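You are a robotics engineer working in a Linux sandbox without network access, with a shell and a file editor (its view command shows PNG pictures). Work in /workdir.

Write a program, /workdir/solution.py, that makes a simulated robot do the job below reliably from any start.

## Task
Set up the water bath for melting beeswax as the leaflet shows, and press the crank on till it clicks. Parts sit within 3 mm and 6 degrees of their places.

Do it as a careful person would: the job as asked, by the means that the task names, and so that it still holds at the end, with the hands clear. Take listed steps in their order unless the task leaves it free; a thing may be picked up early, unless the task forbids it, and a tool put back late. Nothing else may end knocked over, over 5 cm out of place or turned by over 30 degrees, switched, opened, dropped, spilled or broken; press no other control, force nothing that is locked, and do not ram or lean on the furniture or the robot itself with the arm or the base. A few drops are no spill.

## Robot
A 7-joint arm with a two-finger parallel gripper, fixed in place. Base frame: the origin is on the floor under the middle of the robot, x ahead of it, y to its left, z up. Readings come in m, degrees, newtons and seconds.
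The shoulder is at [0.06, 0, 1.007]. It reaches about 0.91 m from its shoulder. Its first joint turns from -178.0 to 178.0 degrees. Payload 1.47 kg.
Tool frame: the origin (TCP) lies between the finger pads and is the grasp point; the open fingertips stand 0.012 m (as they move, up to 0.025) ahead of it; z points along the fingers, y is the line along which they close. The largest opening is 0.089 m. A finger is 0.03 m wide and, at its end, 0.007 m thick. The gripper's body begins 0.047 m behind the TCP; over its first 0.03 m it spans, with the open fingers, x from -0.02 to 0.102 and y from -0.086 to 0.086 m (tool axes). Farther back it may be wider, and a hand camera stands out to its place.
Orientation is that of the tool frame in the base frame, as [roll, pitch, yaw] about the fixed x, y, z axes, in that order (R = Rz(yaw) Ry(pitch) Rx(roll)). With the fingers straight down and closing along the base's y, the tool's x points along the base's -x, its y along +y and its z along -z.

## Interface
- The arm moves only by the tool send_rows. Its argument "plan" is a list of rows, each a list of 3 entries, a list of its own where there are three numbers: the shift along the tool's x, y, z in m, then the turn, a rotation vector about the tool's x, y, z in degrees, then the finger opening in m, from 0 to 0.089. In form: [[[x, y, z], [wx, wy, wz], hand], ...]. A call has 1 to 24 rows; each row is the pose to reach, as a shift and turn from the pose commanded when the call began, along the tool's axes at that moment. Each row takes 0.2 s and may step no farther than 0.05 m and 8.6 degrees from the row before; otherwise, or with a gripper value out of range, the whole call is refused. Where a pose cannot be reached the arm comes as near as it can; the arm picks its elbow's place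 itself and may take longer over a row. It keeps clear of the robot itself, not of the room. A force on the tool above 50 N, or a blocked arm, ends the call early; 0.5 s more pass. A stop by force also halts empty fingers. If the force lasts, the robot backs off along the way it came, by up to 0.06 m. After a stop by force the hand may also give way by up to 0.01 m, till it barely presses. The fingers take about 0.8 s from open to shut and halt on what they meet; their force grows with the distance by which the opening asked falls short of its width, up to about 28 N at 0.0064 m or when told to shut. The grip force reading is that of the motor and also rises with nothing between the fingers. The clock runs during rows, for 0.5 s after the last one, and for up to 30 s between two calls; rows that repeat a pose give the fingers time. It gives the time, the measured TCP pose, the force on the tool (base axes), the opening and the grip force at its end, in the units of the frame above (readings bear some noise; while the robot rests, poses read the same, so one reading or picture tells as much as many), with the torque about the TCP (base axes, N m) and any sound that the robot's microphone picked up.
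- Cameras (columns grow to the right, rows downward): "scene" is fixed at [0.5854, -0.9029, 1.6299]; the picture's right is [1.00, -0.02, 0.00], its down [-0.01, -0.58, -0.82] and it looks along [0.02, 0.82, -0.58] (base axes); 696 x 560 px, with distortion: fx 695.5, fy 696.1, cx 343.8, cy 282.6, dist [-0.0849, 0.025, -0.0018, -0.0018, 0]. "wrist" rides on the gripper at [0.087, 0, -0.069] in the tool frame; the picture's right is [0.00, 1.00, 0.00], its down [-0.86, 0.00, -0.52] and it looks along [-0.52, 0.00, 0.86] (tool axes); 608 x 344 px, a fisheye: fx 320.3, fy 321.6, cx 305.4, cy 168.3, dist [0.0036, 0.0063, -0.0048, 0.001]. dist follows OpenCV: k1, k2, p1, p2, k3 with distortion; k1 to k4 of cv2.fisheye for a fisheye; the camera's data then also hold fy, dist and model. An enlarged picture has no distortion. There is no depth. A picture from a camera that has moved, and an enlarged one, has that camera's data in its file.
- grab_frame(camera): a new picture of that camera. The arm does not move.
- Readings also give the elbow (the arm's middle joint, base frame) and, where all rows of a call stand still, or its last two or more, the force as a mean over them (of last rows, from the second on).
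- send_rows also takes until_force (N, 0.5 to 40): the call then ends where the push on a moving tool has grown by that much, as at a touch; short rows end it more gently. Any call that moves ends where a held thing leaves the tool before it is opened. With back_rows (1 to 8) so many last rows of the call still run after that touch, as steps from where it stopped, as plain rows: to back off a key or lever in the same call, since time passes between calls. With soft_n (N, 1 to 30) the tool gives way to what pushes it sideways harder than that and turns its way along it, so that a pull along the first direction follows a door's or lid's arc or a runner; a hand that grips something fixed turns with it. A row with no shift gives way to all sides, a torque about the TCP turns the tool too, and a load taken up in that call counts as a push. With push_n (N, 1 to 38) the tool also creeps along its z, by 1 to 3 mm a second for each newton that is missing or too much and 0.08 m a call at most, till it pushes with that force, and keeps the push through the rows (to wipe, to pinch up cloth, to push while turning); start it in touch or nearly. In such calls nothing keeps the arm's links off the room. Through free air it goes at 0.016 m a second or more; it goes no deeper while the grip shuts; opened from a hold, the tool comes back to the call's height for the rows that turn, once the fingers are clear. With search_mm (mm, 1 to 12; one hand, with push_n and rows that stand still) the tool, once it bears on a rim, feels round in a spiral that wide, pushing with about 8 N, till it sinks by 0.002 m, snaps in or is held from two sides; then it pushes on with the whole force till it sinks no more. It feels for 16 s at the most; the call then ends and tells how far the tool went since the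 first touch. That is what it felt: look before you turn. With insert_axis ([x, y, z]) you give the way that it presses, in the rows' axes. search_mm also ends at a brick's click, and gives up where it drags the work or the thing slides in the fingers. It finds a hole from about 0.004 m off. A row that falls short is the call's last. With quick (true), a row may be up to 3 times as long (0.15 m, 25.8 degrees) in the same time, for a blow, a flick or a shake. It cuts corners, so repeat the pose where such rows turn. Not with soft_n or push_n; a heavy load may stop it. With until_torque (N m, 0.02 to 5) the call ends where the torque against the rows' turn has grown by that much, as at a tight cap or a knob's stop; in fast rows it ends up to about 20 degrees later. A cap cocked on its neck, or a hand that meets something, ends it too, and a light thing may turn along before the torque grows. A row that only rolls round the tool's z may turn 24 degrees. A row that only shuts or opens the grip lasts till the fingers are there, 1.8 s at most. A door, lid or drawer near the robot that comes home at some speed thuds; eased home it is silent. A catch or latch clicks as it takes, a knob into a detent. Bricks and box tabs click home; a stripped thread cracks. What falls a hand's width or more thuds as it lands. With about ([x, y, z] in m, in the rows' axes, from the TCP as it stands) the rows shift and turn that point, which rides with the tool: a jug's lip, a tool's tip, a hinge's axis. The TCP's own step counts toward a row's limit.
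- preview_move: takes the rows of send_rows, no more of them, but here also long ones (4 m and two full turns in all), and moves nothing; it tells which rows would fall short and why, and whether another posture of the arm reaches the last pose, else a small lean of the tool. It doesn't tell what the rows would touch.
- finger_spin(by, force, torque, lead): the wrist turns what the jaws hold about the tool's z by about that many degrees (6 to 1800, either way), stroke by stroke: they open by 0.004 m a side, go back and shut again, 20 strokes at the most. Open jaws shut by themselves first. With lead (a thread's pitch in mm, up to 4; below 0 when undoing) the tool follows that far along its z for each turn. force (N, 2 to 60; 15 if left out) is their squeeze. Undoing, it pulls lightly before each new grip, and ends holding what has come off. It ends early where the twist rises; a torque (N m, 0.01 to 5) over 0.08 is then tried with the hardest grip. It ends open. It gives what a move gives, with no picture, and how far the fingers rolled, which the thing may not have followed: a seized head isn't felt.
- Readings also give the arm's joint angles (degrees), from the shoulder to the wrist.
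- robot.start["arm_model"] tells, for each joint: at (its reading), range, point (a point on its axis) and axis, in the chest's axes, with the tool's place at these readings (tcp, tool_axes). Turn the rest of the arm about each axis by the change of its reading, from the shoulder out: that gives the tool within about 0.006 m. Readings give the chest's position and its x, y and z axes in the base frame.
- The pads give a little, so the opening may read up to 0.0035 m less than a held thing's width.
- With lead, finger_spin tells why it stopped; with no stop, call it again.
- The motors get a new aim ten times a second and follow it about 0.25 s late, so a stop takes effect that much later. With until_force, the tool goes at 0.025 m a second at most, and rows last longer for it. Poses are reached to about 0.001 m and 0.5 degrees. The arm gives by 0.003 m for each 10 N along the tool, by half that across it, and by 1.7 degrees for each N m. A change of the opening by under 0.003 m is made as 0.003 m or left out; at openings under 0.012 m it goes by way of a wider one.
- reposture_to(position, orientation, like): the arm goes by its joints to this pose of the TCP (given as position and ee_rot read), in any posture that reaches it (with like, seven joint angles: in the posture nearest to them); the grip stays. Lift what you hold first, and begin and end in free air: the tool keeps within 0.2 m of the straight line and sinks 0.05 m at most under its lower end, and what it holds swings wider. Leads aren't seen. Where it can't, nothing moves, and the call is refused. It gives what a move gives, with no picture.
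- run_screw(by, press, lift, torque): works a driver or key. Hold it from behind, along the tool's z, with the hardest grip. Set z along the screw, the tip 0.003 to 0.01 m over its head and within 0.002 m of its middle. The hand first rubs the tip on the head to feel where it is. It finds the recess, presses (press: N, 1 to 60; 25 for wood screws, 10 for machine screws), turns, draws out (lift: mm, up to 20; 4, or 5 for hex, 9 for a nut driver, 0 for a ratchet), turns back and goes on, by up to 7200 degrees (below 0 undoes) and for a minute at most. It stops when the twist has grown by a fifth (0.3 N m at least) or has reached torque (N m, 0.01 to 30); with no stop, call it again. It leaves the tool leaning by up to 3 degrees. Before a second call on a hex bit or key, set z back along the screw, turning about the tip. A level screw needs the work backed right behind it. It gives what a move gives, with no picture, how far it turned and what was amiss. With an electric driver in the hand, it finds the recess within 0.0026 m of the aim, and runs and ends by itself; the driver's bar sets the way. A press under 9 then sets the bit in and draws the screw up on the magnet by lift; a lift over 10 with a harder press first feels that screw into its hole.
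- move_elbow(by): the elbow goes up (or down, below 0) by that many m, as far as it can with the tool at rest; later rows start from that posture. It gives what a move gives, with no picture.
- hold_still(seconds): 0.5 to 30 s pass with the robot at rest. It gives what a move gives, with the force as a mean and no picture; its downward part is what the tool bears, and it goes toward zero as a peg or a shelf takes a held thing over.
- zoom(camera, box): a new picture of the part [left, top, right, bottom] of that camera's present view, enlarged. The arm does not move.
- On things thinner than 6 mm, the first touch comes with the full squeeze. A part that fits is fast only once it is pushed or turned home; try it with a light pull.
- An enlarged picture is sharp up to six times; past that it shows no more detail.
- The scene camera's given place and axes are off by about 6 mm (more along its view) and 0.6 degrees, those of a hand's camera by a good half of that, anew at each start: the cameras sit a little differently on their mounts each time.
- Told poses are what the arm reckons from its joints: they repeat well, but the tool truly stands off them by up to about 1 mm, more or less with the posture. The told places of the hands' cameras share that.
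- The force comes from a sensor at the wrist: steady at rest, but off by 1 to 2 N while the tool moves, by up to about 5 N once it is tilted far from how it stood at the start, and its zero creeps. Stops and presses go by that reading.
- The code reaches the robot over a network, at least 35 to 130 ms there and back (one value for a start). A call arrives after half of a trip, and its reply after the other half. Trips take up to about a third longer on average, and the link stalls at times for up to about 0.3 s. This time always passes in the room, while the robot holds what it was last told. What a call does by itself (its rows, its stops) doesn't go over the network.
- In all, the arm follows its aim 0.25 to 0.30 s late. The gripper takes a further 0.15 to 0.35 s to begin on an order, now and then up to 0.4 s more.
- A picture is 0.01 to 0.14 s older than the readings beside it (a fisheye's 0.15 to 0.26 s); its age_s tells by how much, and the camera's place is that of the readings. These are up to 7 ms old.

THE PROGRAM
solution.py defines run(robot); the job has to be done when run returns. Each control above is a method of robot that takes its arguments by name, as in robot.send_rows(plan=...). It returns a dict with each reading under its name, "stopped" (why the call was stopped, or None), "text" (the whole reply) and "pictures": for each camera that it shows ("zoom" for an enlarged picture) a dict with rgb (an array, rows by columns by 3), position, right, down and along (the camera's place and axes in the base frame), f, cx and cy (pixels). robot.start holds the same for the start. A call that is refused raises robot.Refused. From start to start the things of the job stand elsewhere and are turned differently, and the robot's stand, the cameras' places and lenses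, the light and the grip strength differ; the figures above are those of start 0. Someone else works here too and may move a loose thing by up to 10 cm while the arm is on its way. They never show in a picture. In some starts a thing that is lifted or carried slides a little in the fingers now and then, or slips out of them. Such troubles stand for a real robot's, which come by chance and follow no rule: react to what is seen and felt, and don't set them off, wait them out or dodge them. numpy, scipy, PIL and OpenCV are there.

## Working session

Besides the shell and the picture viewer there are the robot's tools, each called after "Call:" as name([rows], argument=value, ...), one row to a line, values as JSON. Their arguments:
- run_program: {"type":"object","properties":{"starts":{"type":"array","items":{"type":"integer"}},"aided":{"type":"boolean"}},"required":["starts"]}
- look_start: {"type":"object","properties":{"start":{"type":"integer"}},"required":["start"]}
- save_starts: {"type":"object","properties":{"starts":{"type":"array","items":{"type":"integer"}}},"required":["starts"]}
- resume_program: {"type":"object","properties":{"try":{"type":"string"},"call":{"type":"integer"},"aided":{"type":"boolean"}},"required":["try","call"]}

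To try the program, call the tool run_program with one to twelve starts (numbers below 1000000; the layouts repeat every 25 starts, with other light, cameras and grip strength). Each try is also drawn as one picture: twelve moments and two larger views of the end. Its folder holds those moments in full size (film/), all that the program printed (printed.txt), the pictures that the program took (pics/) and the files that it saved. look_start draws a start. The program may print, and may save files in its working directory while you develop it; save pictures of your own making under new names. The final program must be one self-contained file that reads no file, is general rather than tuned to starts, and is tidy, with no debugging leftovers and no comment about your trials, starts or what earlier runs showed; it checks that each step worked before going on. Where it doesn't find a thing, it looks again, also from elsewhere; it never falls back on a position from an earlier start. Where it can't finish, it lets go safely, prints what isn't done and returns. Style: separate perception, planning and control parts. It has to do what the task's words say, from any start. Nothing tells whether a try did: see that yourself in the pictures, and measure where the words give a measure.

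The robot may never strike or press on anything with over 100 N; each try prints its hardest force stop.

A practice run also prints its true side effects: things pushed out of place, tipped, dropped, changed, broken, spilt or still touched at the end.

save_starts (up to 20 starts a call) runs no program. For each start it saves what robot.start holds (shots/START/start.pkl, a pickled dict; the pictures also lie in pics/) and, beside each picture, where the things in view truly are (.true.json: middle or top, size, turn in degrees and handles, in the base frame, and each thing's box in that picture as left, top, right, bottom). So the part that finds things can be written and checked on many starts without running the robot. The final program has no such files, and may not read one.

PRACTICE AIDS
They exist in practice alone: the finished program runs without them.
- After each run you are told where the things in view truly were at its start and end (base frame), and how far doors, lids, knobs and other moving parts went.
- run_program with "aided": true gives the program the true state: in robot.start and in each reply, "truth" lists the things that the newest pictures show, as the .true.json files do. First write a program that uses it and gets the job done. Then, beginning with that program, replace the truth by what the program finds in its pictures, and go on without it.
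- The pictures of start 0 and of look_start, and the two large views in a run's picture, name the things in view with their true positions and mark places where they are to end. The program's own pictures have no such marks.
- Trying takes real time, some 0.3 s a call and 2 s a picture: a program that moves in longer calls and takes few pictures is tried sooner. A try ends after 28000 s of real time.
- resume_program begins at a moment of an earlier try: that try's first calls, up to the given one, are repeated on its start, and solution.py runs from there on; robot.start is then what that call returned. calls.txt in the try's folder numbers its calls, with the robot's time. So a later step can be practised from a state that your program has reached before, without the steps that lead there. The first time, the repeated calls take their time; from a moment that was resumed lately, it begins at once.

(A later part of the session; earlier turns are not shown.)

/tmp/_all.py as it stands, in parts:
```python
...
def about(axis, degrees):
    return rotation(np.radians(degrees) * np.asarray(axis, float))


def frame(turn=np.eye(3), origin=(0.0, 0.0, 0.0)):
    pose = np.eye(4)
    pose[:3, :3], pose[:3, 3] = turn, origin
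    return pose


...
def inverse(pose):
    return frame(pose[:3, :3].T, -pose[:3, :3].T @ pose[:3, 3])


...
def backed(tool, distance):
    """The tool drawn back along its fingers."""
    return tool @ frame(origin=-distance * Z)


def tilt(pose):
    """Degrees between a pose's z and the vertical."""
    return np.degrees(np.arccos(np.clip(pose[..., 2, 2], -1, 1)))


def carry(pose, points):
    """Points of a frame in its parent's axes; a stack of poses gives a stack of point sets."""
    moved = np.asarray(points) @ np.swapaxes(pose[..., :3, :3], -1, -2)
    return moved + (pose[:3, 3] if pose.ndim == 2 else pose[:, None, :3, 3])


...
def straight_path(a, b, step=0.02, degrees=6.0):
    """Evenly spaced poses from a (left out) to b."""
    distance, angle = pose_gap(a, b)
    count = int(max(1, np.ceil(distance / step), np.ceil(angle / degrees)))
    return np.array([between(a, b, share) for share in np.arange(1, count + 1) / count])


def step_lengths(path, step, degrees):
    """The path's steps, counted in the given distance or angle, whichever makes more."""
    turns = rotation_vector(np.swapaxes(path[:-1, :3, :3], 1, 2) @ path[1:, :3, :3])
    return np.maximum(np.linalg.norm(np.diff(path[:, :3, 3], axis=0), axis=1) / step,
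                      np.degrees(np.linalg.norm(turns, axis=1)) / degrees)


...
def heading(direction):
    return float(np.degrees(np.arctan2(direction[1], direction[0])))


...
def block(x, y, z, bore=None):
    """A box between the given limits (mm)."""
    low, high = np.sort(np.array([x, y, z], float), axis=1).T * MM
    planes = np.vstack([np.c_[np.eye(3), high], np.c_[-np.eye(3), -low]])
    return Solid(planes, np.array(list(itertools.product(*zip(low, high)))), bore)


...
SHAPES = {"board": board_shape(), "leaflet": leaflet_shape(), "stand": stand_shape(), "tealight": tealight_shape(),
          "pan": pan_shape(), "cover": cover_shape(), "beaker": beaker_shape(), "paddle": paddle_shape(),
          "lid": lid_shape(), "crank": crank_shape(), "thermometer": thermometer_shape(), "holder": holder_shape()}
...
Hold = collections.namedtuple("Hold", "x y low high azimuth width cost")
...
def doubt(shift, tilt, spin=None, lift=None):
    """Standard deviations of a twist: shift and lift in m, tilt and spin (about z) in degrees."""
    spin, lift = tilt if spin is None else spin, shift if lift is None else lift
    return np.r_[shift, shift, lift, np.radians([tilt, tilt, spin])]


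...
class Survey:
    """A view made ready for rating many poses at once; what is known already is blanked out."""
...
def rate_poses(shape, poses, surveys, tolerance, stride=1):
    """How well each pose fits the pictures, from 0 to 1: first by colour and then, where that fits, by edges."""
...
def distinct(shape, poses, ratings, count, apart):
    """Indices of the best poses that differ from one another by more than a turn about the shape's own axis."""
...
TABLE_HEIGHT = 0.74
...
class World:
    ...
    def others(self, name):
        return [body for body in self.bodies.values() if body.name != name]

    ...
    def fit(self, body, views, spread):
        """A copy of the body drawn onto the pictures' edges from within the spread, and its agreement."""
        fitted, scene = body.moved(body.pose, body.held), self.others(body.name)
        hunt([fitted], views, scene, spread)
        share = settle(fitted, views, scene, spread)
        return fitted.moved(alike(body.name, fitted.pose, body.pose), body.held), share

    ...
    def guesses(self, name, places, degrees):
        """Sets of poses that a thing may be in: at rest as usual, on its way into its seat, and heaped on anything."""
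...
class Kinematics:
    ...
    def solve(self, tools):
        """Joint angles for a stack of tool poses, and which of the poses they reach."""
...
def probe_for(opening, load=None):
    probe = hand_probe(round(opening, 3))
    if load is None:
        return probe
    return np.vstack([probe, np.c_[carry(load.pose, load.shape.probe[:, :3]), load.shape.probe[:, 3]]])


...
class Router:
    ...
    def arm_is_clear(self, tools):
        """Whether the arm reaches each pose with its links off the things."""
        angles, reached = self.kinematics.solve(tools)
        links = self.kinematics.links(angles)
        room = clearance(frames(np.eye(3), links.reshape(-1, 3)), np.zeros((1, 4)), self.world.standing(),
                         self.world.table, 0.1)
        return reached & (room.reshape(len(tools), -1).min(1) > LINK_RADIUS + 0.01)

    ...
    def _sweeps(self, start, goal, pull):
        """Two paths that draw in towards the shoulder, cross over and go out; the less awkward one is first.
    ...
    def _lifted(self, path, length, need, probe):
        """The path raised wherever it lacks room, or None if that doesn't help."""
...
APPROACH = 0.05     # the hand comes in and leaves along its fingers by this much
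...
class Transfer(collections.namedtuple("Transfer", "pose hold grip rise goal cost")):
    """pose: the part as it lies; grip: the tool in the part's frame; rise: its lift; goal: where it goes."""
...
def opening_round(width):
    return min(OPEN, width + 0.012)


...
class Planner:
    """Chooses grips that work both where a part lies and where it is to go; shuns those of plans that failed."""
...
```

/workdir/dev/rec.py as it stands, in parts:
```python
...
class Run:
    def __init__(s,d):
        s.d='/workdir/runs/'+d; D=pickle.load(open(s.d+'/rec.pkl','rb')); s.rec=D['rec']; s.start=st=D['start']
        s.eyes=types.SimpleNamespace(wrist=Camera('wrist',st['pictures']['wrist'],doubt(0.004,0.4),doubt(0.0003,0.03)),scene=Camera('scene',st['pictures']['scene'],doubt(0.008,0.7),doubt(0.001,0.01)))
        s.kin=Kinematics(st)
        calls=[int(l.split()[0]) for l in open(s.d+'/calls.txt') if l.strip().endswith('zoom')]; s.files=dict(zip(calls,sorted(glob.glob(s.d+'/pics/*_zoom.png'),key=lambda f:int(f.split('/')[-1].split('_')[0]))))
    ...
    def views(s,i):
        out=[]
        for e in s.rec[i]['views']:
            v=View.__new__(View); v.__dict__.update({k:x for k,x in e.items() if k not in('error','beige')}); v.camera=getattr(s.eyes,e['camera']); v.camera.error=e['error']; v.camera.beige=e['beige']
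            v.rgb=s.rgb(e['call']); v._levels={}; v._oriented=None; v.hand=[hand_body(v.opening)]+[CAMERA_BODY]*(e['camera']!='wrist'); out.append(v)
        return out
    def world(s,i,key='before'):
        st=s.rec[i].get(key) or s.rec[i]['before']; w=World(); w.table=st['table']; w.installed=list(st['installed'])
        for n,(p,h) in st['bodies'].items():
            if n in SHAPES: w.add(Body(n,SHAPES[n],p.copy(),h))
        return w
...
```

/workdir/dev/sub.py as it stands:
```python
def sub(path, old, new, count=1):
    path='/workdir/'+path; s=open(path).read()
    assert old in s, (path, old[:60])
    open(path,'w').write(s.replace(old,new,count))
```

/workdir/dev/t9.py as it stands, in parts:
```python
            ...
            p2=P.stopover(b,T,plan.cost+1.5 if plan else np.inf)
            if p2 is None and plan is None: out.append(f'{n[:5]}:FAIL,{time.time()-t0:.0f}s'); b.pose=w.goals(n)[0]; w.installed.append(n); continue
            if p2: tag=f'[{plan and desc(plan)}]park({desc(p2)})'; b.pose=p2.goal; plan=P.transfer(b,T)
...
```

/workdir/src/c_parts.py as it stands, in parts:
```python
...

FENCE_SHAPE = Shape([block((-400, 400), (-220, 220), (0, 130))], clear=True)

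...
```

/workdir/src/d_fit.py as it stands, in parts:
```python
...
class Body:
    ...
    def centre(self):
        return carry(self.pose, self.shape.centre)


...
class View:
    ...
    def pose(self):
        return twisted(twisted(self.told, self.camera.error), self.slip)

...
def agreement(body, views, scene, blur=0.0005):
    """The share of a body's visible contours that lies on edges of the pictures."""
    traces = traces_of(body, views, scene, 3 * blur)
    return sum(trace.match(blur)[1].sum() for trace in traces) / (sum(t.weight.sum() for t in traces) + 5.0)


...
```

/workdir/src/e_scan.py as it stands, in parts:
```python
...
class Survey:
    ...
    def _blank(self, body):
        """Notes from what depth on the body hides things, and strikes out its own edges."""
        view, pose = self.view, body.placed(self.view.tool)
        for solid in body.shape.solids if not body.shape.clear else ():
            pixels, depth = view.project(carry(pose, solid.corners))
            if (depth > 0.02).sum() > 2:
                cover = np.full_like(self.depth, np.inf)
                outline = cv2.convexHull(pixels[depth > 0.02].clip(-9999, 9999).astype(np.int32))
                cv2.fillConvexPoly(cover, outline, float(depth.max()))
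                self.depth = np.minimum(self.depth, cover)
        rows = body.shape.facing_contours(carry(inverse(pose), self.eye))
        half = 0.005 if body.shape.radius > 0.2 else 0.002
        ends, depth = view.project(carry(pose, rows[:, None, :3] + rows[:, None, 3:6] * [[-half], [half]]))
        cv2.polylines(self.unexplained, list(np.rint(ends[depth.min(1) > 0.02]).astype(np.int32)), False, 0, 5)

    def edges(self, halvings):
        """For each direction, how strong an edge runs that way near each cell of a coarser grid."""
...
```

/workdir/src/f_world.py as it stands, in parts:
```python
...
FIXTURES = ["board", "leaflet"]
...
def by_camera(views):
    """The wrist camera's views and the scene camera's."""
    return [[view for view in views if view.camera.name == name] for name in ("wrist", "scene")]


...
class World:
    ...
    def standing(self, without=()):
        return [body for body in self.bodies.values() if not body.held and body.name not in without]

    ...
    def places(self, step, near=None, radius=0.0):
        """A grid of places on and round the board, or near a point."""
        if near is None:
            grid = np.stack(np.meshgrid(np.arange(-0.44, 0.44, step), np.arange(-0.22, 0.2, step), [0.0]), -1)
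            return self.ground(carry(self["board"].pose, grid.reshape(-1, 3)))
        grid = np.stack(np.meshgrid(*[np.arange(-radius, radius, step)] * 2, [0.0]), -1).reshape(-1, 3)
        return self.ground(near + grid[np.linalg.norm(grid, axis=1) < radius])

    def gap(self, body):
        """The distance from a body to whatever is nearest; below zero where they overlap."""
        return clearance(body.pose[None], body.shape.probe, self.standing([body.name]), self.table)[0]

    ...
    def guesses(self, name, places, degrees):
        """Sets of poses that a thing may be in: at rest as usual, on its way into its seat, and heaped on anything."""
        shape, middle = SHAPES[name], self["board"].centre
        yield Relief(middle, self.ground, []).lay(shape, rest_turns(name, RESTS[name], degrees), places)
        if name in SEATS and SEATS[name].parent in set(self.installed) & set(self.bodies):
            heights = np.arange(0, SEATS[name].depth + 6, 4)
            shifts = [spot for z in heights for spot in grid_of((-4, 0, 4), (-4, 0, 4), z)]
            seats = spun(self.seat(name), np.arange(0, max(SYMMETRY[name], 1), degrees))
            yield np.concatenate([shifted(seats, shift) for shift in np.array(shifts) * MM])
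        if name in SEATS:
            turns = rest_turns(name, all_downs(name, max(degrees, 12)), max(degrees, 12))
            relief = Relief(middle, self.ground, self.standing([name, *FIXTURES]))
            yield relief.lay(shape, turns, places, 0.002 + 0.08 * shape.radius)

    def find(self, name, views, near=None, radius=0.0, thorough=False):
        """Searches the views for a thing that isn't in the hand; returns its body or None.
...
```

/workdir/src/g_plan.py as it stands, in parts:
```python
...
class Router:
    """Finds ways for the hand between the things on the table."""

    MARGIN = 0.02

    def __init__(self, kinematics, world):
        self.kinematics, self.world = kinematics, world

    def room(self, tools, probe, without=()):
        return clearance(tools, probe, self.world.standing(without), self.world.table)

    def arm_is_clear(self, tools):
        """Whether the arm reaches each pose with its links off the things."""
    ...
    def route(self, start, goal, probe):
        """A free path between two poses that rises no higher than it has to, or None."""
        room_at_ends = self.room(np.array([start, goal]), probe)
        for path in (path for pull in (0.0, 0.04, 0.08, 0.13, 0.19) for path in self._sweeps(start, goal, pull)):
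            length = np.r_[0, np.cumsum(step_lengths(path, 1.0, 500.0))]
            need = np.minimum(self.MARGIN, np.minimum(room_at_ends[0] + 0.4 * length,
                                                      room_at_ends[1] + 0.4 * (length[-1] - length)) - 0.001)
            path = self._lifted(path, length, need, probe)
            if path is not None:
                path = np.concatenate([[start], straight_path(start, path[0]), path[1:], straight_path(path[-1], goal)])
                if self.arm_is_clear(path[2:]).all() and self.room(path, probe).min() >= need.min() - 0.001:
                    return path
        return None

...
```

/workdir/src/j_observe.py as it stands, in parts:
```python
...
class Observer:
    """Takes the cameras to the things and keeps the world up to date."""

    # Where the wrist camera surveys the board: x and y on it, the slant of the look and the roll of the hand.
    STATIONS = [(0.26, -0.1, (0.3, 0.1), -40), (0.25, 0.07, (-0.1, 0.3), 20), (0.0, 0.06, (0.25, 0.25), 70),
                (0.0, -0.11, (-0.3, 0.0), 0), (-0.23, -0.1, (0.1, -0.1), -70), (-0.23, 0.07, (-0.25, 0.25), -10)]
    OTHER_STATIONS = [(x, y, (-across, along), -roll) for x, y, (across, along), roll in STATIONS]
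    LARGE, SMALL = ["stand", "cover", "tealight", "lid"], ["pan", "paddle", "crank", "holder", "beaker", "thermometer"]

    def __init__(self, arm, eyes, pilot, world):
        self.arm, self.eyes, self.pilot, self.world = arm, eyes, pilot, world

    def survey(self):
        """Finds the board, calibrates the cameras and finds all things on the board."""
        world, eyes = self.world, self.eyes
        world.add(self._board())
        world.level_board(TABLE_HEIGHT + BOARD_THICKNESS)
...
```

View /workdir/pics/a.png

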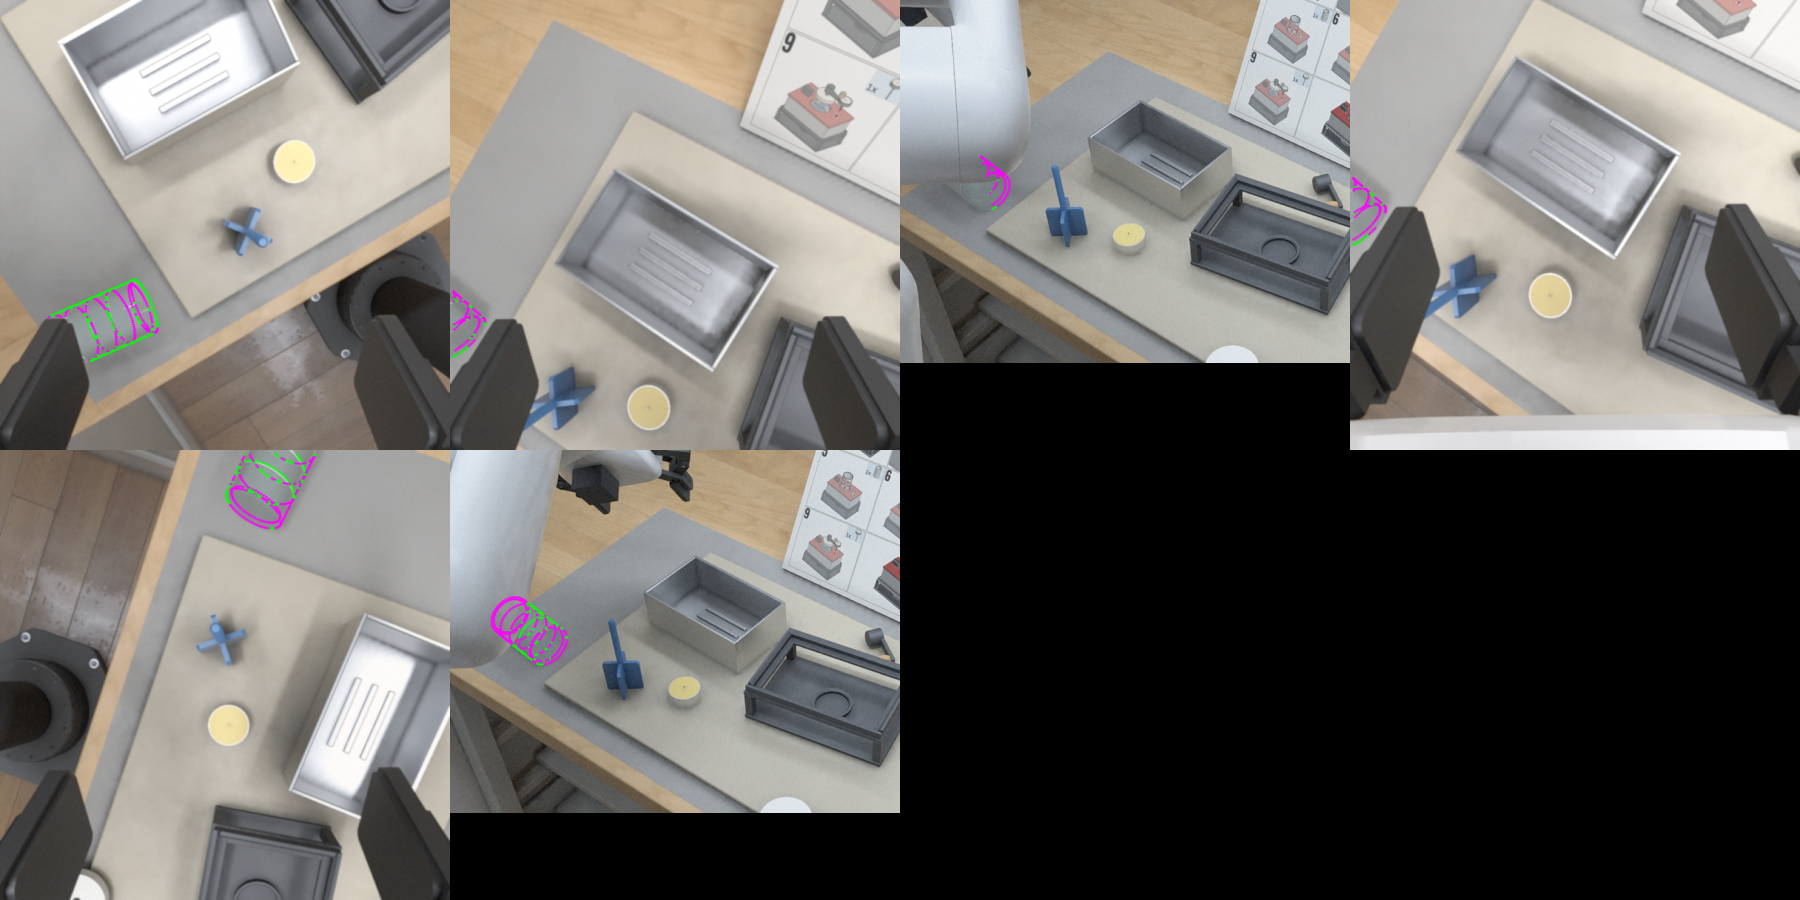

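```bash
cd /workdir && cat > /tmp/a.py <<'E'
exec(open('/workdir/dev/rec.py').read().split("if __name__")[0])
R=Run('024_start71')
true=R.world(42,'after')['beaker']
name='beaker'; shape=SHAPES[name]
print('on board',carry(inverse(R.world(8)['board'].pose),true.centre))
for i in (8,10,35,36,37,39,40):
    w=R.world(i); vs=R.views(i); a,k=R.rec[i]['args']
    surveys=[Survey(v,w.others(name)) for v in vs]
    step=float(np.clip(shape.radius/6,0.005,0.009)); degrees=min(15.0,np.degrees(1.3*step/shape.radius))
    places=w.places(step,*a)
    for index,poses in enumerate(w.guesses(name,places,degrees)):
        mid=carry(poses,shape.centre[None])[:,0]
        d=np.linalg.norm(mid-true.centre,axis=1); near=(d<0.008)&(np.abs(poses[:,:3,2]@true.pose[:3,2])>0.97)
        if not near.any(): print(i,index,len(poses),'none near',round(d.min(),3)); continue
        r=rate_poses(shape,poses,surveys,step,3); o=np.argsort(-r)[:max(500,len(poses)//30)]
        r2=rate_poses(shape,poses[o],surveys,0.8*step); ds=distinct(shape,poses[o],r2,100,2*step)
        rank=[j for j,x in enumerate(ds) if d[o][x]<0.02 and abs(poses[o][x][:3,2]@true.pose[:3,2])>0.9]
        print(i,index,len(poses),'true',round(r[near].max(),2),'best',round(r.max(),2),'rank',(r>r[near].max()).sum(),'distinct rank',rank[:3],'fine',round(rate_poses(shape,true.pose[None],surveys,0.22*step)[0],2), 'top at',[np.round(carry(inverse(w['board'].pose),mid[o][x]),2).tolist() for x in ds[:3]])
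E
python3 /tmp/a.py; sed -n 1,140p src/d_fit.py
```

```text
on board [-0.3987 -0.1147  0.0274]
8 0 5355 none near 0.016
8 1 865437 true 0.36 best 0.47 rank 948 distinct rank [95] fine 0.29 top at [[-0.16, 0.2, 0.05], [-0.16, 0.2, 0.05], [-0.16, 0.2, 0.05]]
10 0 5355 none near 0.016
10 1 856743 true 0.39 best 0.52 rank 1149 distinct rank [64, 74] fine 0.33 top at [[-0.16, 0.2, 0.05], [-0.16, 0.2, 0.05], [-0.17, 0.2, 0.05]]
35 0 5355 none near 0.016
35 1 135 none near 0.41
35 2 936350 true 0.35 best 0.45 rank 992 distinct rank [54, 90] fine 0.32 top at [[-0.16, 0.2, 0.05], [-0.17, 0.2, 0.05], [-0.16, 0.2, 0.05]]
36 0 5355 none near 0.016
36 1 135 none near 0.41
36 2 936350 true 0.3 best 0.51 rank 5793 distinct rank [] fine 0.24 top at [[-0.16, 0.2, 0.05], [-0.15, 0.2, 0.05], [-0.16, 0.2, 0.05]]
37 0 5355 none near 0.016
37 1 135 none near 0.41
37 2 936350 true 0.43 best 0.45 rank 18 distinct rank [1, 8, 11] fine 0.42 top at [[-0.16, 0.2, 0.05], [-0.4, -0.11, 0.03], [-0.16, 0.2, 0.05]]
39 0 1001 none near 0.015
39 1 135 none near 0.41
39 2 193962 true 0.4 best 0.41 rank 3 distinct rank [0, 1, 3] fine 0.36 top at [[-0.4, -0.11, 0.03], [-0.4, -0.11, 0.03], [-0.37, -0.13, 0.05]]
40 0 5355 none near 0.016
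40 1 135 none near 0.41
40 2 936350 true 0.43 best 0.45 rank 13 distinct rank [2, 12, 17] fine 0.43 top at [[-0.16, 0.2, 0.05], [-0.16, 0.2, 0.05], [-0.4, -0.11, 0.03]]
# ======================================================================
# Perception: pictures, and fitting shapes to their edges
# ======================================================================

DIRECTIONS = 8
EDGE_NOISE = 0.0004
FINE_BLURS = (0.001, 0.0007, 0.0005, 0.0004, 0.0003)
NO_LINKS = np.zeros((0, 3))


class Body:
    """A shape at a pose: in the base frame or, while it is held, in the tool frame."""

    def __init__(self, name, shape, pose, held=False):
        self.name, self.shape, self.pose, self.held = name, shape, pose, held

    def placed(self, tool):
        return tool @ self.pose if self.held else self.pose

    def moved(self, pose, held=False):
        return Body(self.name, self.shape, pose, held)

    @property
    def centre(self):
        return carry(self.pose, self.shape.centre)


def hand_body(opening):
    return Body("hand", hand_shape(round(opening, 4)), np.eye(4), held=True)


CAMERA_BODY = Body("camera", CAMERA_SHAPE, np.eye(4), held=True)


def camera_pose(picture):
    axes = np.c_[picture["right"], picture["down"], picture["along"]]
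    return frame(Rotation.from_matrix(axes).as_matrix(), picture["position"])


class Camera:
    """A camera's lens, how far it truly sits from its told place (error) and how the board's colour looks to it."""

    def __init__(self, name, picture, mount_doubt, view_doubt):
        self.name, self.mount_doubt, self.view_doubt = name, mount_doubt, view_doubt
        self.error, self.beige = np.zeros(6), None
        self.fisheye = picture.get("model") == "fisheye"
        self.focus = np.array([picture["f"], picture.get("fy", picture["f"])])
        self.middle = np.array([picture["cx"], picture["cy"]])
        self.dist = picture.get("dist", [0.0] * 5)
        self.size = np.array(picture["rgb"].shape[1::-1])

    def pixels(self, points):
        """Where points in the camera's axes appear in its plain, distorted picture."""
        flat = points[:, :2] / np.maximum(points[:, 2:], 1e-3)
        r, k = np.maximum(np.linalg.norm(flat, axis=1, keepdims=True), 1e-9), self.dist
        if self.fisheye:
            angle = np.arctan(r)
            scale = angle * np.polyval([k[3], k[2], k[1], k[0], 1], angle ** 2) / r
        else:
            scale = np.polyval([k[1], k[0], 1], np.minimum(r, 1.0) ** 2)
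        return flat * scale * self.focus + self.middle


class View:
    """An undistorted picture with the camera's pose and the hand's state."""

    COLOUR_AXES = np.array([[1 / 3, 1 / 3, 1 / 3], [0.9, -0.9, 0.0], [0.35, 0.35, -0.7]], np.float32)

    def __init__(self, picture, camera, tool, opening, links):
        self.rgb, self.camera, self.opening, self.links = picture["rgb"], camera, opening, links
        self.focus, self.middle = picture["f"], np.array([picture["cx"], picture["cy"]])
        self.told, self.size = camera_pose(picture), np.array(self.rgb.shape[1::-1])
        if camera.name == "wrist":
            self.told[:3, 3] = carry(tool, WRIST_CAMERA[:3, 3])
            tool = self.told @ inverse(WRIST_CAMERA)
        self.tool, self.slip = tool, np.zeros(6)
        self.hand = [hand_body(opening)] + [CAMERA_BODY] * (camera.name != "wrist")
        self._levels, self._oriented = {}, None

    @property
    def pose(self):
        return twisted(twisted(self.told, self.camera.error), self.slip)

    def project(self, points):
        """Pixels and depths of points in the base frame."""
        local = carry(inverse(self.pose), points)
        depth = np.maximum(local[..., 2], 1e-3)
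        return local[..., :2] / depth[..., None] * self.focus + self.middle, depth

    def inside(self, pixels, margin=2):
        return ((pixels > margin) & (pixels < self.size - 1 - margin)).all(-1)

    def level(self, halvings):
        """Log brightness and two colour channels, halved in size so often, and their grain."""
        if halvings not in self._levels:
            if halvings:
                image = cv2.pyrDown(self.level(halvings - 1)[0])
            else:
                image = cv2.GaussianBlur(self.rgb.astype(np.float32), (0, 0), 0.7)
                image = np.log(image + 25.0) @ self.COLOUR_AXES.T
            self._levels[halvings] = image, float(np.median(np.linalg.norm(np.diff(image[::4], axis=1), axis=2)))
        return self._levels[halvings]

    def oriented_edges(self):
        """For each of the directions, how strong (0 to 255) an edge runs that way through each pixel."""
        if self._oriented is None:
            image, grain = self.level(0)
            image = cv2.GaussianBlur(image, (0, 0), 0.8)
            dx, dy = (cv2.Sobel(image, cv2.CV_32F, *order, scale=0.25) for order in ((1, 0), (0, 1)))
            cosine, sine = (dy * dy - dx * dx).sum(2), -2 * (dx * dy).sum(2)
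            slope = np.sqrt(np.hypot(cosine, sine))
            sharp = (slope - cv2.blur(slope, (9, 9))).clip(0, None)
            strength = 255 * sharp ** 2 / (sharp ** 2 + (0.8 * grain + 0.008) ** 2)
            angle, steps = np.arctan2(sine, cosine), np.arange(DIRECTIONS, dtype=np.float32)[:, None, None]
            likeness = np.cos(angle - steps * np.float32(2 * np.pi / DIRECTIONS)).clip(0, None)
            self._oriented = (strength * likeness ** 2).astype(np.uint8)
        return self._oriented


def sample(image, pixels):
    """The image's values at an array of pixel positions."""
    grid = pixels.reshape(len(pixels), -1, 2).astype(np.float32)
    values = cv2.remap(image, grid, None, cv2.INTER_LINEAR, borderMode=cv2.BORDER_REPLICATE)
    return values.reshape(pixels.shape[:-1] + image.shape[2:])


def hidden_by(bodies, links, tool, eye, points, own=None):
    """Which points the bodies or the arm's links hide from the eye; the hand gets a safety rim."""
    rays, links = unit(points - eye), links - eye
    nearest = np.minimum(rays @ links.T, np.linalg.norm(points - eye, axis=1)[:, None]).clip(0, None)
    hidden = ((links ** 2).sum(1) - 2 * nearest * (rays @ links.T) + nearest ** 2 < LINK_SHADOW ** 2).any(1)
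    for body in bodies:
        back = inverse(body.placed(tool))
        shrink = 0.0002 if body is own else -0.001 if body.name in ("hand", "camera") else 0.0005
        hidden[~hidden] = body.shape.hides(carry(back, points[~hidden]), carry(back, eye), shrink)
    return hidden


class Trace:
    """A body's visible contour points in one view, and the picture's edges across each of them."""
```

```bash
cd /workdir && grep -n -A12 "^\[79\] plan" runs/024_start41/log.txt | cut -c1-220; cat > /tmp/a.py <<'E'
exec(open('/workdir/dev/rec.py').read().split("if __name__")[0])
R=Run('024_start41')
w=R.world(79); P=Planner(R.kin,w); pl=R.rec[79]['plan']; plan=Transfer(pl[0],Hold(*pl[1]),*pl[2:])
goal=backed(plan.pose@plan.grip,APPROACH); probe=probe_for(opening_round(plan.width))
print(goal, np.degrees(R.kin.solve(goal[None])[0]), P.router.room(goal[None],probe))
kin=R.kin; swing=heading(goal[:3,3]-kin.shoulder)
home=frame(about(Z,swing)@about(Y,180)@about(Z,180),kin.shoulder*[1,1,0]+about(Z,swing)@(0.42,0,TABLE_HEIGHT+0.36))
r=P.router; start=home
ends=r.room(np.array([start,goal]),probe)
for pull in (0.0,0.04,0.08,0.13,0.19):
  for path in r._sweeps(start,goal,pull):
    length=np.r_[0,np.cumsum(step_lengths(path,1.0,500.0))]
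    need=np.minimum(r.MARGIN,np.minimum(ends[0]+0.4*length,ends[1]+0.4*(length[-1]-length))-0.001)
    room=r.room(path,probe)
    p=r._lifted(path,length,need,probe)
    if p is None: print(pull,'nolift'); continue
    lift=(p-path)[:,2,3]
    p=np.concatenate([[start],straight_path(start,p[0]),p[1:],straight_path(p[-1],goal)])
    print(pull,len(p),'unreached',np.flatnonzero(~kin.solve(p)[1]),'notclear',np.flatnonzero(~r.arm_is_clear(p)),'room',round(r.room(p,probe).min(),4),round(need.min(),4),'lift',np.round(lift[-6:],3),np.round(room[-6:],3))
E
python3 /tmp/a.py
```

```text
415:[79] plan thermometer direct=False lean 45/45 w4 cost 5.6 grip [-14.5, 0.0, 17.0] 60.6s
416-  #339 send t540 n11  [511.5, 176.6, 1096.9] F [-0.1, 0.0, 0.3] w 15.7 q [52, -7, -4, 123, -71, 78, -65] 
417-      lag [0.2, -0.6, -0.2] 0.25
418-  #340 repo t542 n0  [479.6, -21.0, 1100.8] F [0.0, -1.1, 1.2] w 15.7 q [-2, -10, 0, 106, 0, 84, 0] 
419-!! Trouble there is no free way for the hand
420-      rest [-0.1, 0.2, -0.4] 0.22 F [0.1, -0.9, 1.1]
421-[80] track thermometer True d[0.3, 0.7, -0.1] r[-0.6, 0.2, 0.0] agree [0.83]  0.1s
422-[81] plan thermometer direct=False lean 30/60 w4 cost 6.3 grip [-13.1, 0.0, 18.8] 73.0s
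423-  #346 send t579 n22  [794.4, -52.4, 842.1] F [0.2, -0.5, 1.4] w 15.7 q [-4, 47, 6, 76, -39, 39, -110] 
424-      lag [1.9, 1.8, 1.4] 0.2
425-      rest [1.5, 2.0, 1.0] 0.16 F [0.3, -0.4, 0.9]
426-[82] track thermometer True d[-0.1, 0.1, 0.1] r[-0.2, -0.1, -0.0] agree [0.84, 0.81]  0.2s
427-  #350 send t581 n2  [798.4, -58.9, 828.2] F [-0.1, -0.6, 0.9] w 15.7 q [-4, 49, 5, 75, -40, 38, -110] 
[[-0.2915  0.9092  0.2974  0.7991]
 [ 0.6507  0.4163 -0.635  -0.0357]
 [-0.7011  0.0084 -0.713   0.835 ]
 [ 0.      0.      0.      1.    ]] [[  7.5352  56.2393   0.      63.8488 -52.6076  57.2754 -77.9774]] [0.0124]
0.0 27 unreached [] notclear [] room 0.0097 0.0114 lift [0.049 0.06  0.06  0.06  0.06  0.06 ] [0.006 0.004 0.002 0.003 0.012 0.012]
0.0 28 unreached [] notclear [] room 0.0097 0.0114 lift [0.015 0.03  0.045 0.045 0.045 0.045] [0.026 0.025 0.013 0.011 0.012 0.012]
0.04 30 unreached [] notclear [] room 0.0097 0.0114 lift [0.064 0.079 0.09  0.09  0.09  0.078] [-0.004 -0.006 -0.005 -0.004 -0.002  0.012]
0.04 32 unreached [] notclear [] room 0.0097 0.0114 lift [0.075 0.09  0.09  0.09  0.09  0.09 ] [ 0.003 -0.005 -0.004 -0.004  0.003  0.012]
0.08 34 unreached [] notclear [] room 0.0097 0.0114 lift [0.09  0.09  0.09  0.09  0.09  0.078] [ 0.006  0.009 -0.003 -0.004 -0.002  0.012]
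0.08 36 unreached [] notclear [] room 0.0097 0.0114 lift [0.09  0.09  0.09  0.09  0.09  0.088] [ 0.009 -0.001 -0.005 -0.005  0.001  0.012]
0.13 40 unreached [] notclear [] room 0.0097 0.0114 lift [0.09  0.09  0.09  0.09  0.09  0.081] [ 0.015  0.005 -0.005 -0.005 -0.001  0.012]
0.13 40 unreached [] notclear [] room 0.0097 0.0114 lift [0.09  0.09  0.09  0.09  0.09  0.081] [ 0.015  0.005 -0.005 -0.005 -0.001  0.012]
0.19 46 unreached [] notclear [] room 0.0097 0.0114 lift [0.09 0.09 0.09 0.09 0.09 0.08] [ 0.017  0.006 -0.005 -0.005 -0.001  0.012]
0.19 46 unreached [] notclear [] room 0.0097 0.0114 lift [0.09 0.09 0.09 0.09 0.09 0.08] [ 0.017  0.006 -0.005 -0.005 -0.001  0.012]
```

```bash
cd /workdir && cp -r src dev/src_024 && cat > /tmp/e.py <<'E'
exec(open('dev/sub.py').read())
sub('src/g_plan.py','''                if self.arm_is_clear(path[2:]).all() and self.room(path, probe).min() >= need.min() - 0.001:
''','''                least = min(need.min() - 0.001, self.LEAST_MARGIN)
                if self.arm_is_clear(path[2:]).all() and self.room(path, probe).min() >= least:
''')
sub('src/g_plan.py','''    MARGIN = 0.02
''','''    MARGIN, LEAST_MARGIN = 0.02, 0.006     # on the way, and where the hand rises or comes down at its ends
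''')
sub('src/f_world.py','''self.standing([name, *FIXTURES]))
            yield relief''','''self.standing([name, "board"]))
            yield relief''')
sub('src/f_world.py','np.arange(-0.44, 0.44, step)','np.arange(-0.5, 0.5, step)')
sub('src/c_parts.py','block((-400, 400), (-220, 220), (0, 130))','block((-480, 480), (-220, 220), (0, 130))')
sub('src/j_observe.py','''    OTHER_STATIONS = [(x, y, (-across, along), -roll) for x, y, (across, along), roll in STATIONS]
''','''    OTHER_STATIONS = [(x, y, (-across, along), -roll) for x, y, (across, along), roll in STATIONS]
    OTHER_STATIONS += [(0.43, -0.06, (0.2, 0.0), 30), (-0.43, -0.06, (-0.2, 0.0), -30)]
''')
E
python3 /tmp/e.py; cat > /tmp/a.py <<'E'
exec(open('/workdir/dev/rec.py').read().split("if __name__")[0])
R=Run('024_start71')
name='beaker'
true=R.world(42,'after')['beaker']
for i in (8,10,35,36,37,39,40):
    w=R.world(i); vs=R.views(i); a,k=R.rec[i]['args']
    seen=[]; cred=w.is_credible
    w.is_credible=lambda b,s:(seen.append((round(float(s),2),round(float(agreement(b,by_camera(vs)[0],w.others(name))),2),int(np.linalg.norm(b.centre-true.centre)*1000),int(tilt(b.pose)),round(float(w.gap(b))*1000))),cred(b,s))[1]
    t0=time.time(); b=w.find(name,vs,*a,thorough=True)
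    print(i,b and np.round(b.centre,3),f'{time.time()-t0:.0f}s',sorted(seen,reverse=True)[:6])
E
python3 /tmp/a.py; sed -n '/^def agreement/,/^def adjust/p' src/d_fit.py; grep -n -A12 "^def settle\|^def share_in_sight" src/d_fit.py
```

```text
8 None 13s [(0.24, 0.24, 401, 136, -4), (0.22, 0.27, 597, 50, -18), (0.22, 0.15, 481, 5, -25), (0.21, 0.24, 398, 1, -25), (0.21, 0.23, 40, 19, 2), (0.21, 0.22, 399, 40, -2)]
10 None 23s [(0.31, 0.2, 482, 136, -20), (0.3, 0.18, 481, 136, -13), (0.25, 0.24, 481, 46, -23), (0.25, 0.23, 480, 43, -14), (0.24, 0.15, 617, 46, -11), (0.22, 0.16, 615, 0, -1)]
35 None 15s [(0.31, 0.2, 481, 136, -11), (0.3, 0.19, 481, 136, -11), (0.26, 0.3, 421, 13, -2), (0.26, 0.29, 480, 43, -10), (0.26, 0.27, 481, 45, -14), (0.25, 0.26, 477, 3, -25)]
36 None 16s [(0.37, 0.26, 483, 134, -25), (0.34, 0.22, 491, 127, -24), (0.29, 0.3, 421, 9, 0), (0.28, 0.28, 481, 45, -23), (0.28, 0.21, 452, 40, 0), (0.26, 0.19, 453, 40, -3)]
37 [0.494 0.47  0.767] 15s [(0.38, 0.42, 1, 90, -1), (0.38, 0.41, 0, 88, -1), (0.36, 0.41, 4, 89, 0), (0.31, 0.35, 0, 91, -1), (0.24, 0.3, 419, 16, -3), (0.24, 0.3, 413, 19, -3)]
39 None 8s [(0.29, 0.42, 0, 89, 0), (0.28, 0.38, 4, 90, 0), (0.27, 0.39, 20, 88, -1), (0.26, 0.36, 0, 90, 0), (0.21, 0.29, 15, 90, 0), (0.21, 0.29, 0, 91, -1)]
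40 [0.494 0.47  0.767] 15s [(0.39, 0.43, 0, 90, -1), (0.39, 0.43, 0, 89, 0), (0.36, 0.4, 4, 89, 0), (0.31, 0.37, 0, 91, -1), (0.24, 0.35, 418, 172, 0), (0.24, 0.3, 481, 178, -28)]
def agreement(body, views, scene, blur=0.0005):
    """The share of a body's visible contours that lies on edges of the pictures."""
    traces = traces_of(body, views, scene, 3 * blur)
    return sum(trace.match(blur)[1].sum() for trace in traces) / (sum(t.weight.sum() for t in traces) + 5.0)


def share_in_sight(body, view, scene):
    """How much of a body's contours the view shows, of those that face it."""
    facing = body.shape.facing_contours(carry(inverse(body.placed(view.tool)), view.pose[:3, 3]))
    return sum(trace.count for trace in traces_of(body, [view], scene, 0.001)) / max(len(facing), 1)


def adjust(free, known, views, scene, cameras, blurs):
270:def settle(body, views, scene, spread):
271-    """Least-squares polish of a pose; returns its agreement."""
272-    done = np.zeros(6)
273-    for blur in FINE_BLURS:
274-        pivot = pivot_of(body)
275-        normal, right = np.diag(spread ** -2.0), -done / spread ** 2
276-        for trace in traces_of(body, views, scene, 3 * blur):
277-            normal, right = trace.accumulate(normal, right, trace.body_rates(pivot), blur)
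278-        twist = np.linalg.solve(normal, right)
279-        twist_body(body, pivot, twist)
280-        done += twist
281-    return agreement(body, views, scene)
282-
--
290:def share_in_sight(body, view, scene):
291-    """How much of a body's contours the view shows, of those that face it."""
292-    facing = body.shape.facing_contours(carry(inverse(body.placed(view.tool)), view.pose[:3, 3]))
293-    return sum(trace.count for trace in traces_of(body, [view], scene, 0.001)) / max(len(facing), 1)
294-
295-
296-def adjust(free, known, views, scene, cameras, blurs):
297-    """Joint least squares for the free bodies (pairs of body and spread), the cameras' mounts and each view's slip."""
298-    bodies = [body for body, _ in free]
299-    column = {id(item): slice(6 * i, 6 * i + 6) for i, item in enumerate(bodies + cameras + views)}
300-    sigma = np.concatenate([spread for _, spread in free] + [camera.mount_doubt for camera in cameras]
301-                           + [view.camera.view_doubt for view in views])
302-    done = np.concatenate([np.zeros(6 * len(free))] + [c.error for c in cameras] + [view.slip for view in views])
```

```bash
cd /workdir && cat > /tmp/e.py <<'E'
exec(open('dev/sub.py').read())
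sub('src/f_world.py','''self.standing([name, "board"]))
            yield relief''','''self.standing([name, *FIXTURES]))
            yield relief''')
sub('src/e_scan.py','''        """Notes from what depth on the body hides things, and strikes out its own edges."""''',
'''        """Notes from what depth on the body hides things, and strikes out its own edges.

        The leaflet's print is so full of edges that nothing in front of it counts either."""''')
sub('src/e_scan.py','''cv2.fillConvexPoly(cover, outline, float(depth.max()))''','''cv2.fillConvexPoly(cover, outline, 0.0 if body.name == "leaflet" else float(depth.max()))''')
E
python3 /tmp/e.py; python3 /tmp/a.py; ls runs/*/rec.pkl | wc -l; ls runs/*/rec.pkl | tr '\n' ' ' | sed 's/runs\///g; s/\/rec.pkl//g'
```

```text
8 None 12s [(0.21, 0.24, 30, 18, -7), (0.21, 0.23, 40, 19, 2), (0.2, 0.23, 38, 18, 0), (0.2, 0.23, 36, 16, -1), (0.18, 0.19, 32, 5, 0), (0.17, 0.2, 41, 5, 9)]
10 None 20s [(0.22, 0.31, 393, 119, -27), (0.2, 0.27, 393, 63, -27), (0.18, 0.25, 374, 149, -23), (0.17, 0.18, 825, 5, 1), (0.16, 0.2, 33, 6, 0), (0.16, 0.19, 41, 4, 13)]
35 [0.495 0.47  0.769] 13s [(0.35, 0.45, 2, 90, 2), (0.33, 0.43, 4, 89, 3), (0.28, 0.39, 0, 91, 0), (0.26, 0.37, 2, 91, 2), (0.26, 0.35, 15, 40, -9), (0.24, 0.29, 419, 19, -3)]
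36 None 13s [(0.25, 0.29, 417, 15, -2), (0.24, 0.24, 416, 16, 0), (0.23, 0.25, 415, 15, -1), (0.23, 0.23, 877, 144, -4), (0.23, 0.23, 414, 15, -3), (0.21, 0.28, 417, 163, 0)]
37 [0.494 0.47  0.767] 14s [(0.38, 0.42, 1, 90, -1), (0.38, 0.41, 0, 88, -1), (0.36, 0.41, 4, 89, 0), (0.31, 0.35, 0, 91, -1), (0.29, 0.32, 18, 91, -1), (0.26, 0.33, 415, 19, -3)]
39 None 8s [(0.29, 0.42, 0, 89, 0), (0.28, 0.38, 4, 90, 0), (0.27, 0.39, 20, 88, -1), (0.26, 0.36, 0, 90, 0), (0.21, 0.29, 15, 90, 0), (0.21, 0.29, 0, 91, -1)]
40 [0.494 0.47  0.767] 13s [(0.39, 0.43, 0, 90, -1), (0.39, 0.43, 0, 89, 0), (0.36, 0.4, 4, 89, 0), (0.31, 0.37, 0, 91, -1), (0.28, 0.37, 414, 15, -3), (0.25, 0.35, 421, 159, -2)]
50
010_start3 010_start6 011_start0 011_start1 011_start2 011_start3 011_start5 011_start6 012_start0 012_start1 012_start2 012_start3 012_start5 012_start6 013_start1 013_start10 013_start2 013_start4 013_start5 013_start7 013_start8 013_start9 014_start11 014_start12 014_start28 014_start31 014_start35 014_start5 014_start52 014_start7 017_start12 017_start3 017_start30 017_start35 017_start6 017_start7 018_start1002 018_start25 018_start26 018_start27 018_start29 018_start33 018_start34 018_start36 020_start16 020_start21 024_start41 024_start46 024_start66 024_start71 
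```

```bash
cd /workdir && cat > dev/t22.py <<'E'
import sys
ARGS=sys.argv[1:]
exec(open('/workdir/dev/rec.py').read().split("if __name__")[0])
for d in ARGS:
    R=Run(d); out=[]
    for i,r in enumerate(R.rec):
        if r['kind']!='find': continue
        w=R.world(i); a,k=r['args']; n=r['name']
        b=w.find(n,R.views(i),*a,**k)
        nxt=R.rec[i+1]['before']['bodies'].get(n)
        if (b is not None)!=r['ok']: out.append(f"{i}:{n} was {r['ok']} now {b and np.round(b.centre,3)}")
        elif b is not None and nxt is not None:
            dd=np.linalg.norm(b.centre-carry(nxt[0],b.shape.centre))
            if dd>0.003: out.append(f"{i}:{n} differs {dd*1000:.0f}")
    print(d,out,flush=True)
E
export OMP_NUM_THREADS=1
(python3 dev/t22.py 017_start12 017_start3 017_start30 017_start35 017_start6 017_start7 018_start1002 018_start25 018_start26 014_start11 > /tmp/o1 2>&1 &
python3 dev/t22.py 018_start27 018_start29 018_start33 018_start34 018_start36 020_start16 020_start21 024_start41 024_start46 024_start66 > /tmp/o2 2>&1; wait); cat /tmp/o1 /tmp/o2
```

```text
017_start12 []
017_start3 []
017_start30 []
017_start35 []
017_start6 []
017_start7 []
018_start1002 ['0:stand differs 3']
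018_start25 []
018_start26 ['10:beaker differs 4']
014_start11 []
018_start27 []
018_start29 []
018_start33 []
018_start34 []
018_start36 ['9:thermometer differs 6']
020_start16 []
020_start21 ['3:lid differs 4']
024_start41 []
024_start46 []
024_start66 ['10:thermometer was True now None']
```

```bash
cd /workdir && cat > /tmp/b.py <<'E'
exec(open('/workdir/dev/rec.py').read().split("if __name__")[0])
for d,i in (('024_start66',10),('024_start41',10)):
    R=Run(d); name='thermometer'
    true=R.world(18)[name]
    w=R.world(i); vs=R.views(i); a,k=R.rec[i]['args']
    seen=[]; cred=w.is_credible
    w.is_credible=lambda b,s:(seen.append((round(float(s),2),int(np.linalg.norm(b.centre-true.centre)*1000),int(tilt(b.pose)),round(float(w.gap(b))*1000))),cred(b,s))[1]
    t0=time.time(); b=w.find(name,vs,*a,thorough=True)
    print(i,b and np.round(b.centre,3),f'{time.time()-t0:.0f}s',sorted(seen,reverse=True)[:6],w.fit(true,vs,doubt(0.001,1))[1])
    shape=SHAPES[name]; surveys=[Survey(v,w.others(name)) for v in vs]
    step=float(np.clip(shape.radius/6,0.005,0.009)); degrees=min(15.0,np.degrees(1.3*step/shape.radius))
    for index,poses in enumerate(w.guesses(name,w.places(step,*a),degrees)):
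        mid=carry(poses,shape.centre[None])[:,0]
        d=np.linalg.norm(mid-true.centre,axis=1); near=(d<0.008)&((poses[:,:3,2]@true.pose[:3,2])>0.96)
        if not near.any(): print(i,index,len(poses),'none near',round(d.min(),3)); continue
        r=rate_poses(shape,poses,surveys,step,3); o=np.argsort(-r)[:max(500,len(poses)//30)]
        r2=rate_poses(shape,poses[o],surveys,0.8*step); ds=distinct(shape,poses[o],r2,100,2*step)
        rank=[j for j,x in enumerate(ds) if d[o][x]<0.02 and (poses[o][x][:3,2]@true.pose[:3,2])>0.9]
        print(i,index,len(poses),near.sum(),'true',round(r[near].max(),2),'best',round(r.max(),2),'rank',(r>r[near].max()).sum(),'distinct rank',rank[:3],'fine',round(rate_poses(shape,true.pose[None],surveys,0.22*step)[0],2), 'top at',[np.round(carry(inverse(w['board'].pose),mid[o][x]),2).tolist() for x in ds[:14]])
E
python3 /tmp/b.py
```

```text
10 None 36s [(0.56, 523, 123, -23), (0.56, 504, 123, -21), (0.55, 536, 123, -19), (0.51, 512, 123, -19), (0.49, 520, 123, -17), (0.47, 271, 63, -14)] 0.6478484953281487
10 0 634984 none near 0.02
10 1 2166544 45 true 0.58 best 0.67 rank 139 distinct rank [0, 18, 26] fine 0.59 top at [[0.3, -0.04, 0.05], [-0.18, 0.21, 0.03], [-0.16, 0.21, 0.03], [-0.13, 0.21, 0.03], [-0.15, 0.21, 0.03], [-0.12, 0.21, 0.03], [-0.08, 0.21, 0.03], [-0.11, 0.21, 0.03], [-0.06, 0.21, 0.03], [-0.12, 0.21, 0.03], [-0.19, 0.21, 0.03], [-0.1, 0.21, 0.03], [-0.16, 0.21, 0.03], [-0.14, 0.21, 0.03]]
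10 [ 0.83  -0.092  0.788] 36s [(0.66, 0, 152, -1), (0.44, 269, 75, -7), (0.4, 485, 120, -20), (0.4, 267, 81, -1), (0.37, 267, 49, -24), (0.35, 477, 120, -15)] 0.7247086616392108
10 0 634984 none near 0.019
10 1 2168418 54 true 0.6 best 0.66 rank 72 distinct rank [0, 12, 13] fine 0.61 top at [[0.3, -0.04, 0.05], [-0.15, 0.21, 0.03], [-0.13, 0.21, 0.03], [-0.17, 0.21, 0.03], [-0.1, 0.21, 0.03], [-0.11, 0.21, 0.03], [-0.09, 0.21, 0.03], [-0.08, 0.21, 0.03], [-0.11, 0.21, 0.03], [-0.12, 0.21, 0.03], [-0.14, 0.21, 0.03], [-0.17, 0.21, 0.04], [0.3, -0.04, 0.05], [0.29, -0.04, 0.05]]
```

```bash
cd /workdir && cat > /tmp/e.py <<'E'
exec(open('dev/sub.py').read())
sub('src/f_world.py','''self.standing([name, *FIXTURES]))
            yield relief''','''self.standing([name, "board"]))
            yield relief''')
E
python3 /tmp/e.py; export OMP_NUM_THREADS=1; python3 /tmp/b.py > /tmp/o1 & python3 /tmp/a.py > /tmp/o2; wait; cat /tmp/o1 /tmp/o2
```

```text
10 [ 0.831 -0.092  0.788] 34s [(0.59, 0, 152, 0), (0.5, 238, 160, 0), (0.49, 234, 153, -3), (0.49, 229, 151, 1), (0.47, 271, 63, -14), (0.42, 268, 58, -15)] 0.6478484953281487
10 0 634984 none near 0.02
10 1 2117116 45 true 0.58 best 0.58 rank 0 distinct rank [0, 1, 2] fine 0.59 top at [[0.3, -0.04, 0.05], [0.29, -0.04, 0.05], [0.3, -0.03, 0.05], [0.47, 0.13, 0.04], [0.3, -0.04, 0.05], [0.46, 0.13, 0.04], [0.47, 0.12, 0.04], [0.29, -0.03, 0.05], [0.28, -0.03, 0.06], [0.27, -0.04, 0.06], [0.47, 0.13, 0.04], [0.3, -0.04, 0.04], [0.47, 0.14, 0.04], [0.3, -0.04, 0.05]]
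10 [ 0.83  -0.092  0.788] 36s [(0.66, 0, 152, -1), (0.44, 269, 75, -7), (0.4, 267, 81, -1), (0.37, 267, 49, -24), (0.36, 502, 116, -6), (0.36, 485, 120, -15)] 0.7247086616392108
10 0 634984 none near 0.019
10 1 2119204 54 true 0.6 best 0.6 rank 1 distinct rank [0, 1, 2] fine 0.61 top at [[0.3, -0.04, 0.05], [0.3, -0.04, 0.05], [0.29, -0.04, 0.05], [0.29, -0.03, 0.05], [0.3, -0.03, 0.05], [0.3, -0.03, 0.05], [-0.16, 0.2, 0.04], [0.29, -0.05, 0.05], [-0.16, 0.2, 0.04], [0.29, -0.03, 0.05], [-0.13, 0.2, 0.04], [0.29, -0.05, 0.05], [0.29, -0.05, 0.05], [-0.15, 0.2, 0.04]]
8 None 13s [(0.21, 0.24, 30, 18, -7), (0.21, 0.23, 40, 19, 2), (0.2, 0.23, 38, 18, 0), (0.2, 0.23, 36, 16, -1), (0.18, 0.19, 32, 5, 0), (0.17, 0.2, 41, 5, 9)]
10 None 20s [(0.22, 0.23, 874, 143, 1), (0.19, 0.17, 875, 36, 0), (0.17, 0.18, 825, 5, 1), (0.16, 0.2, 33, 6, 0), (0.16, 0.19, 41, 4, 13), (0.15, 0.12, 836, 3, -5)]
35 [0.495 0.47  0.769] 13s [(0.35, 0.45, 2, 90, 2), (0.33, 0.43, 4, 89, 3), (0.28, 0.39, 0, 91, 0), (0.26, 0.37, 2, 91, 2), (0.26, 0.35, 15, 40, -9), (0.24, 0.29, 419, 19, -3)]
36 None 15s [(0.25, 0.29, 417, 15, -2), (0.24, 0.24, 416, 16, 0), (0.23, 0.25, 415, 15, -1), (0.23, 0.23, 877, 144, -4), (0.23, 0.23, 414, 15, -3), (0.21, 0.28, 417, 163, 0)]
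37 [0.494 0.47  0.767] 14s [(0.38, 0.42, 1, 90, -1), (0.38, 0.41, 0, 88, -1), (0.36, 0.41, 4, 89, 0), (0.31, 0.35, 0, 91, -1), (0.29, 0.32, 18, 91, -1), (0.26, 0.33, 415, 19, -3)]
39 None 9s [(0.29, 0.42, 0, 89, 0), (0.28, 0.38, 4, 90, 0), (0.27, 0.39, 20, 88, -1), (0.26, 0.36, 0, 90, 0), (0.21, 0.29, 15, 90, 0), (0.21, 0.29, 0, 91, -1)]
40 [0.494 0.47  0.767] 15s [(0.39, 0.43, 0, 90, -1), (0.39, 0.43, 0, 89, 0), (0.36, 0.4, 4, 89, 0), (0.31, 0.37, 0, 91, -1), (0.28, 0.37, 414, 15, -3), (0.25, 0.35, 421, 159, -2)]
```

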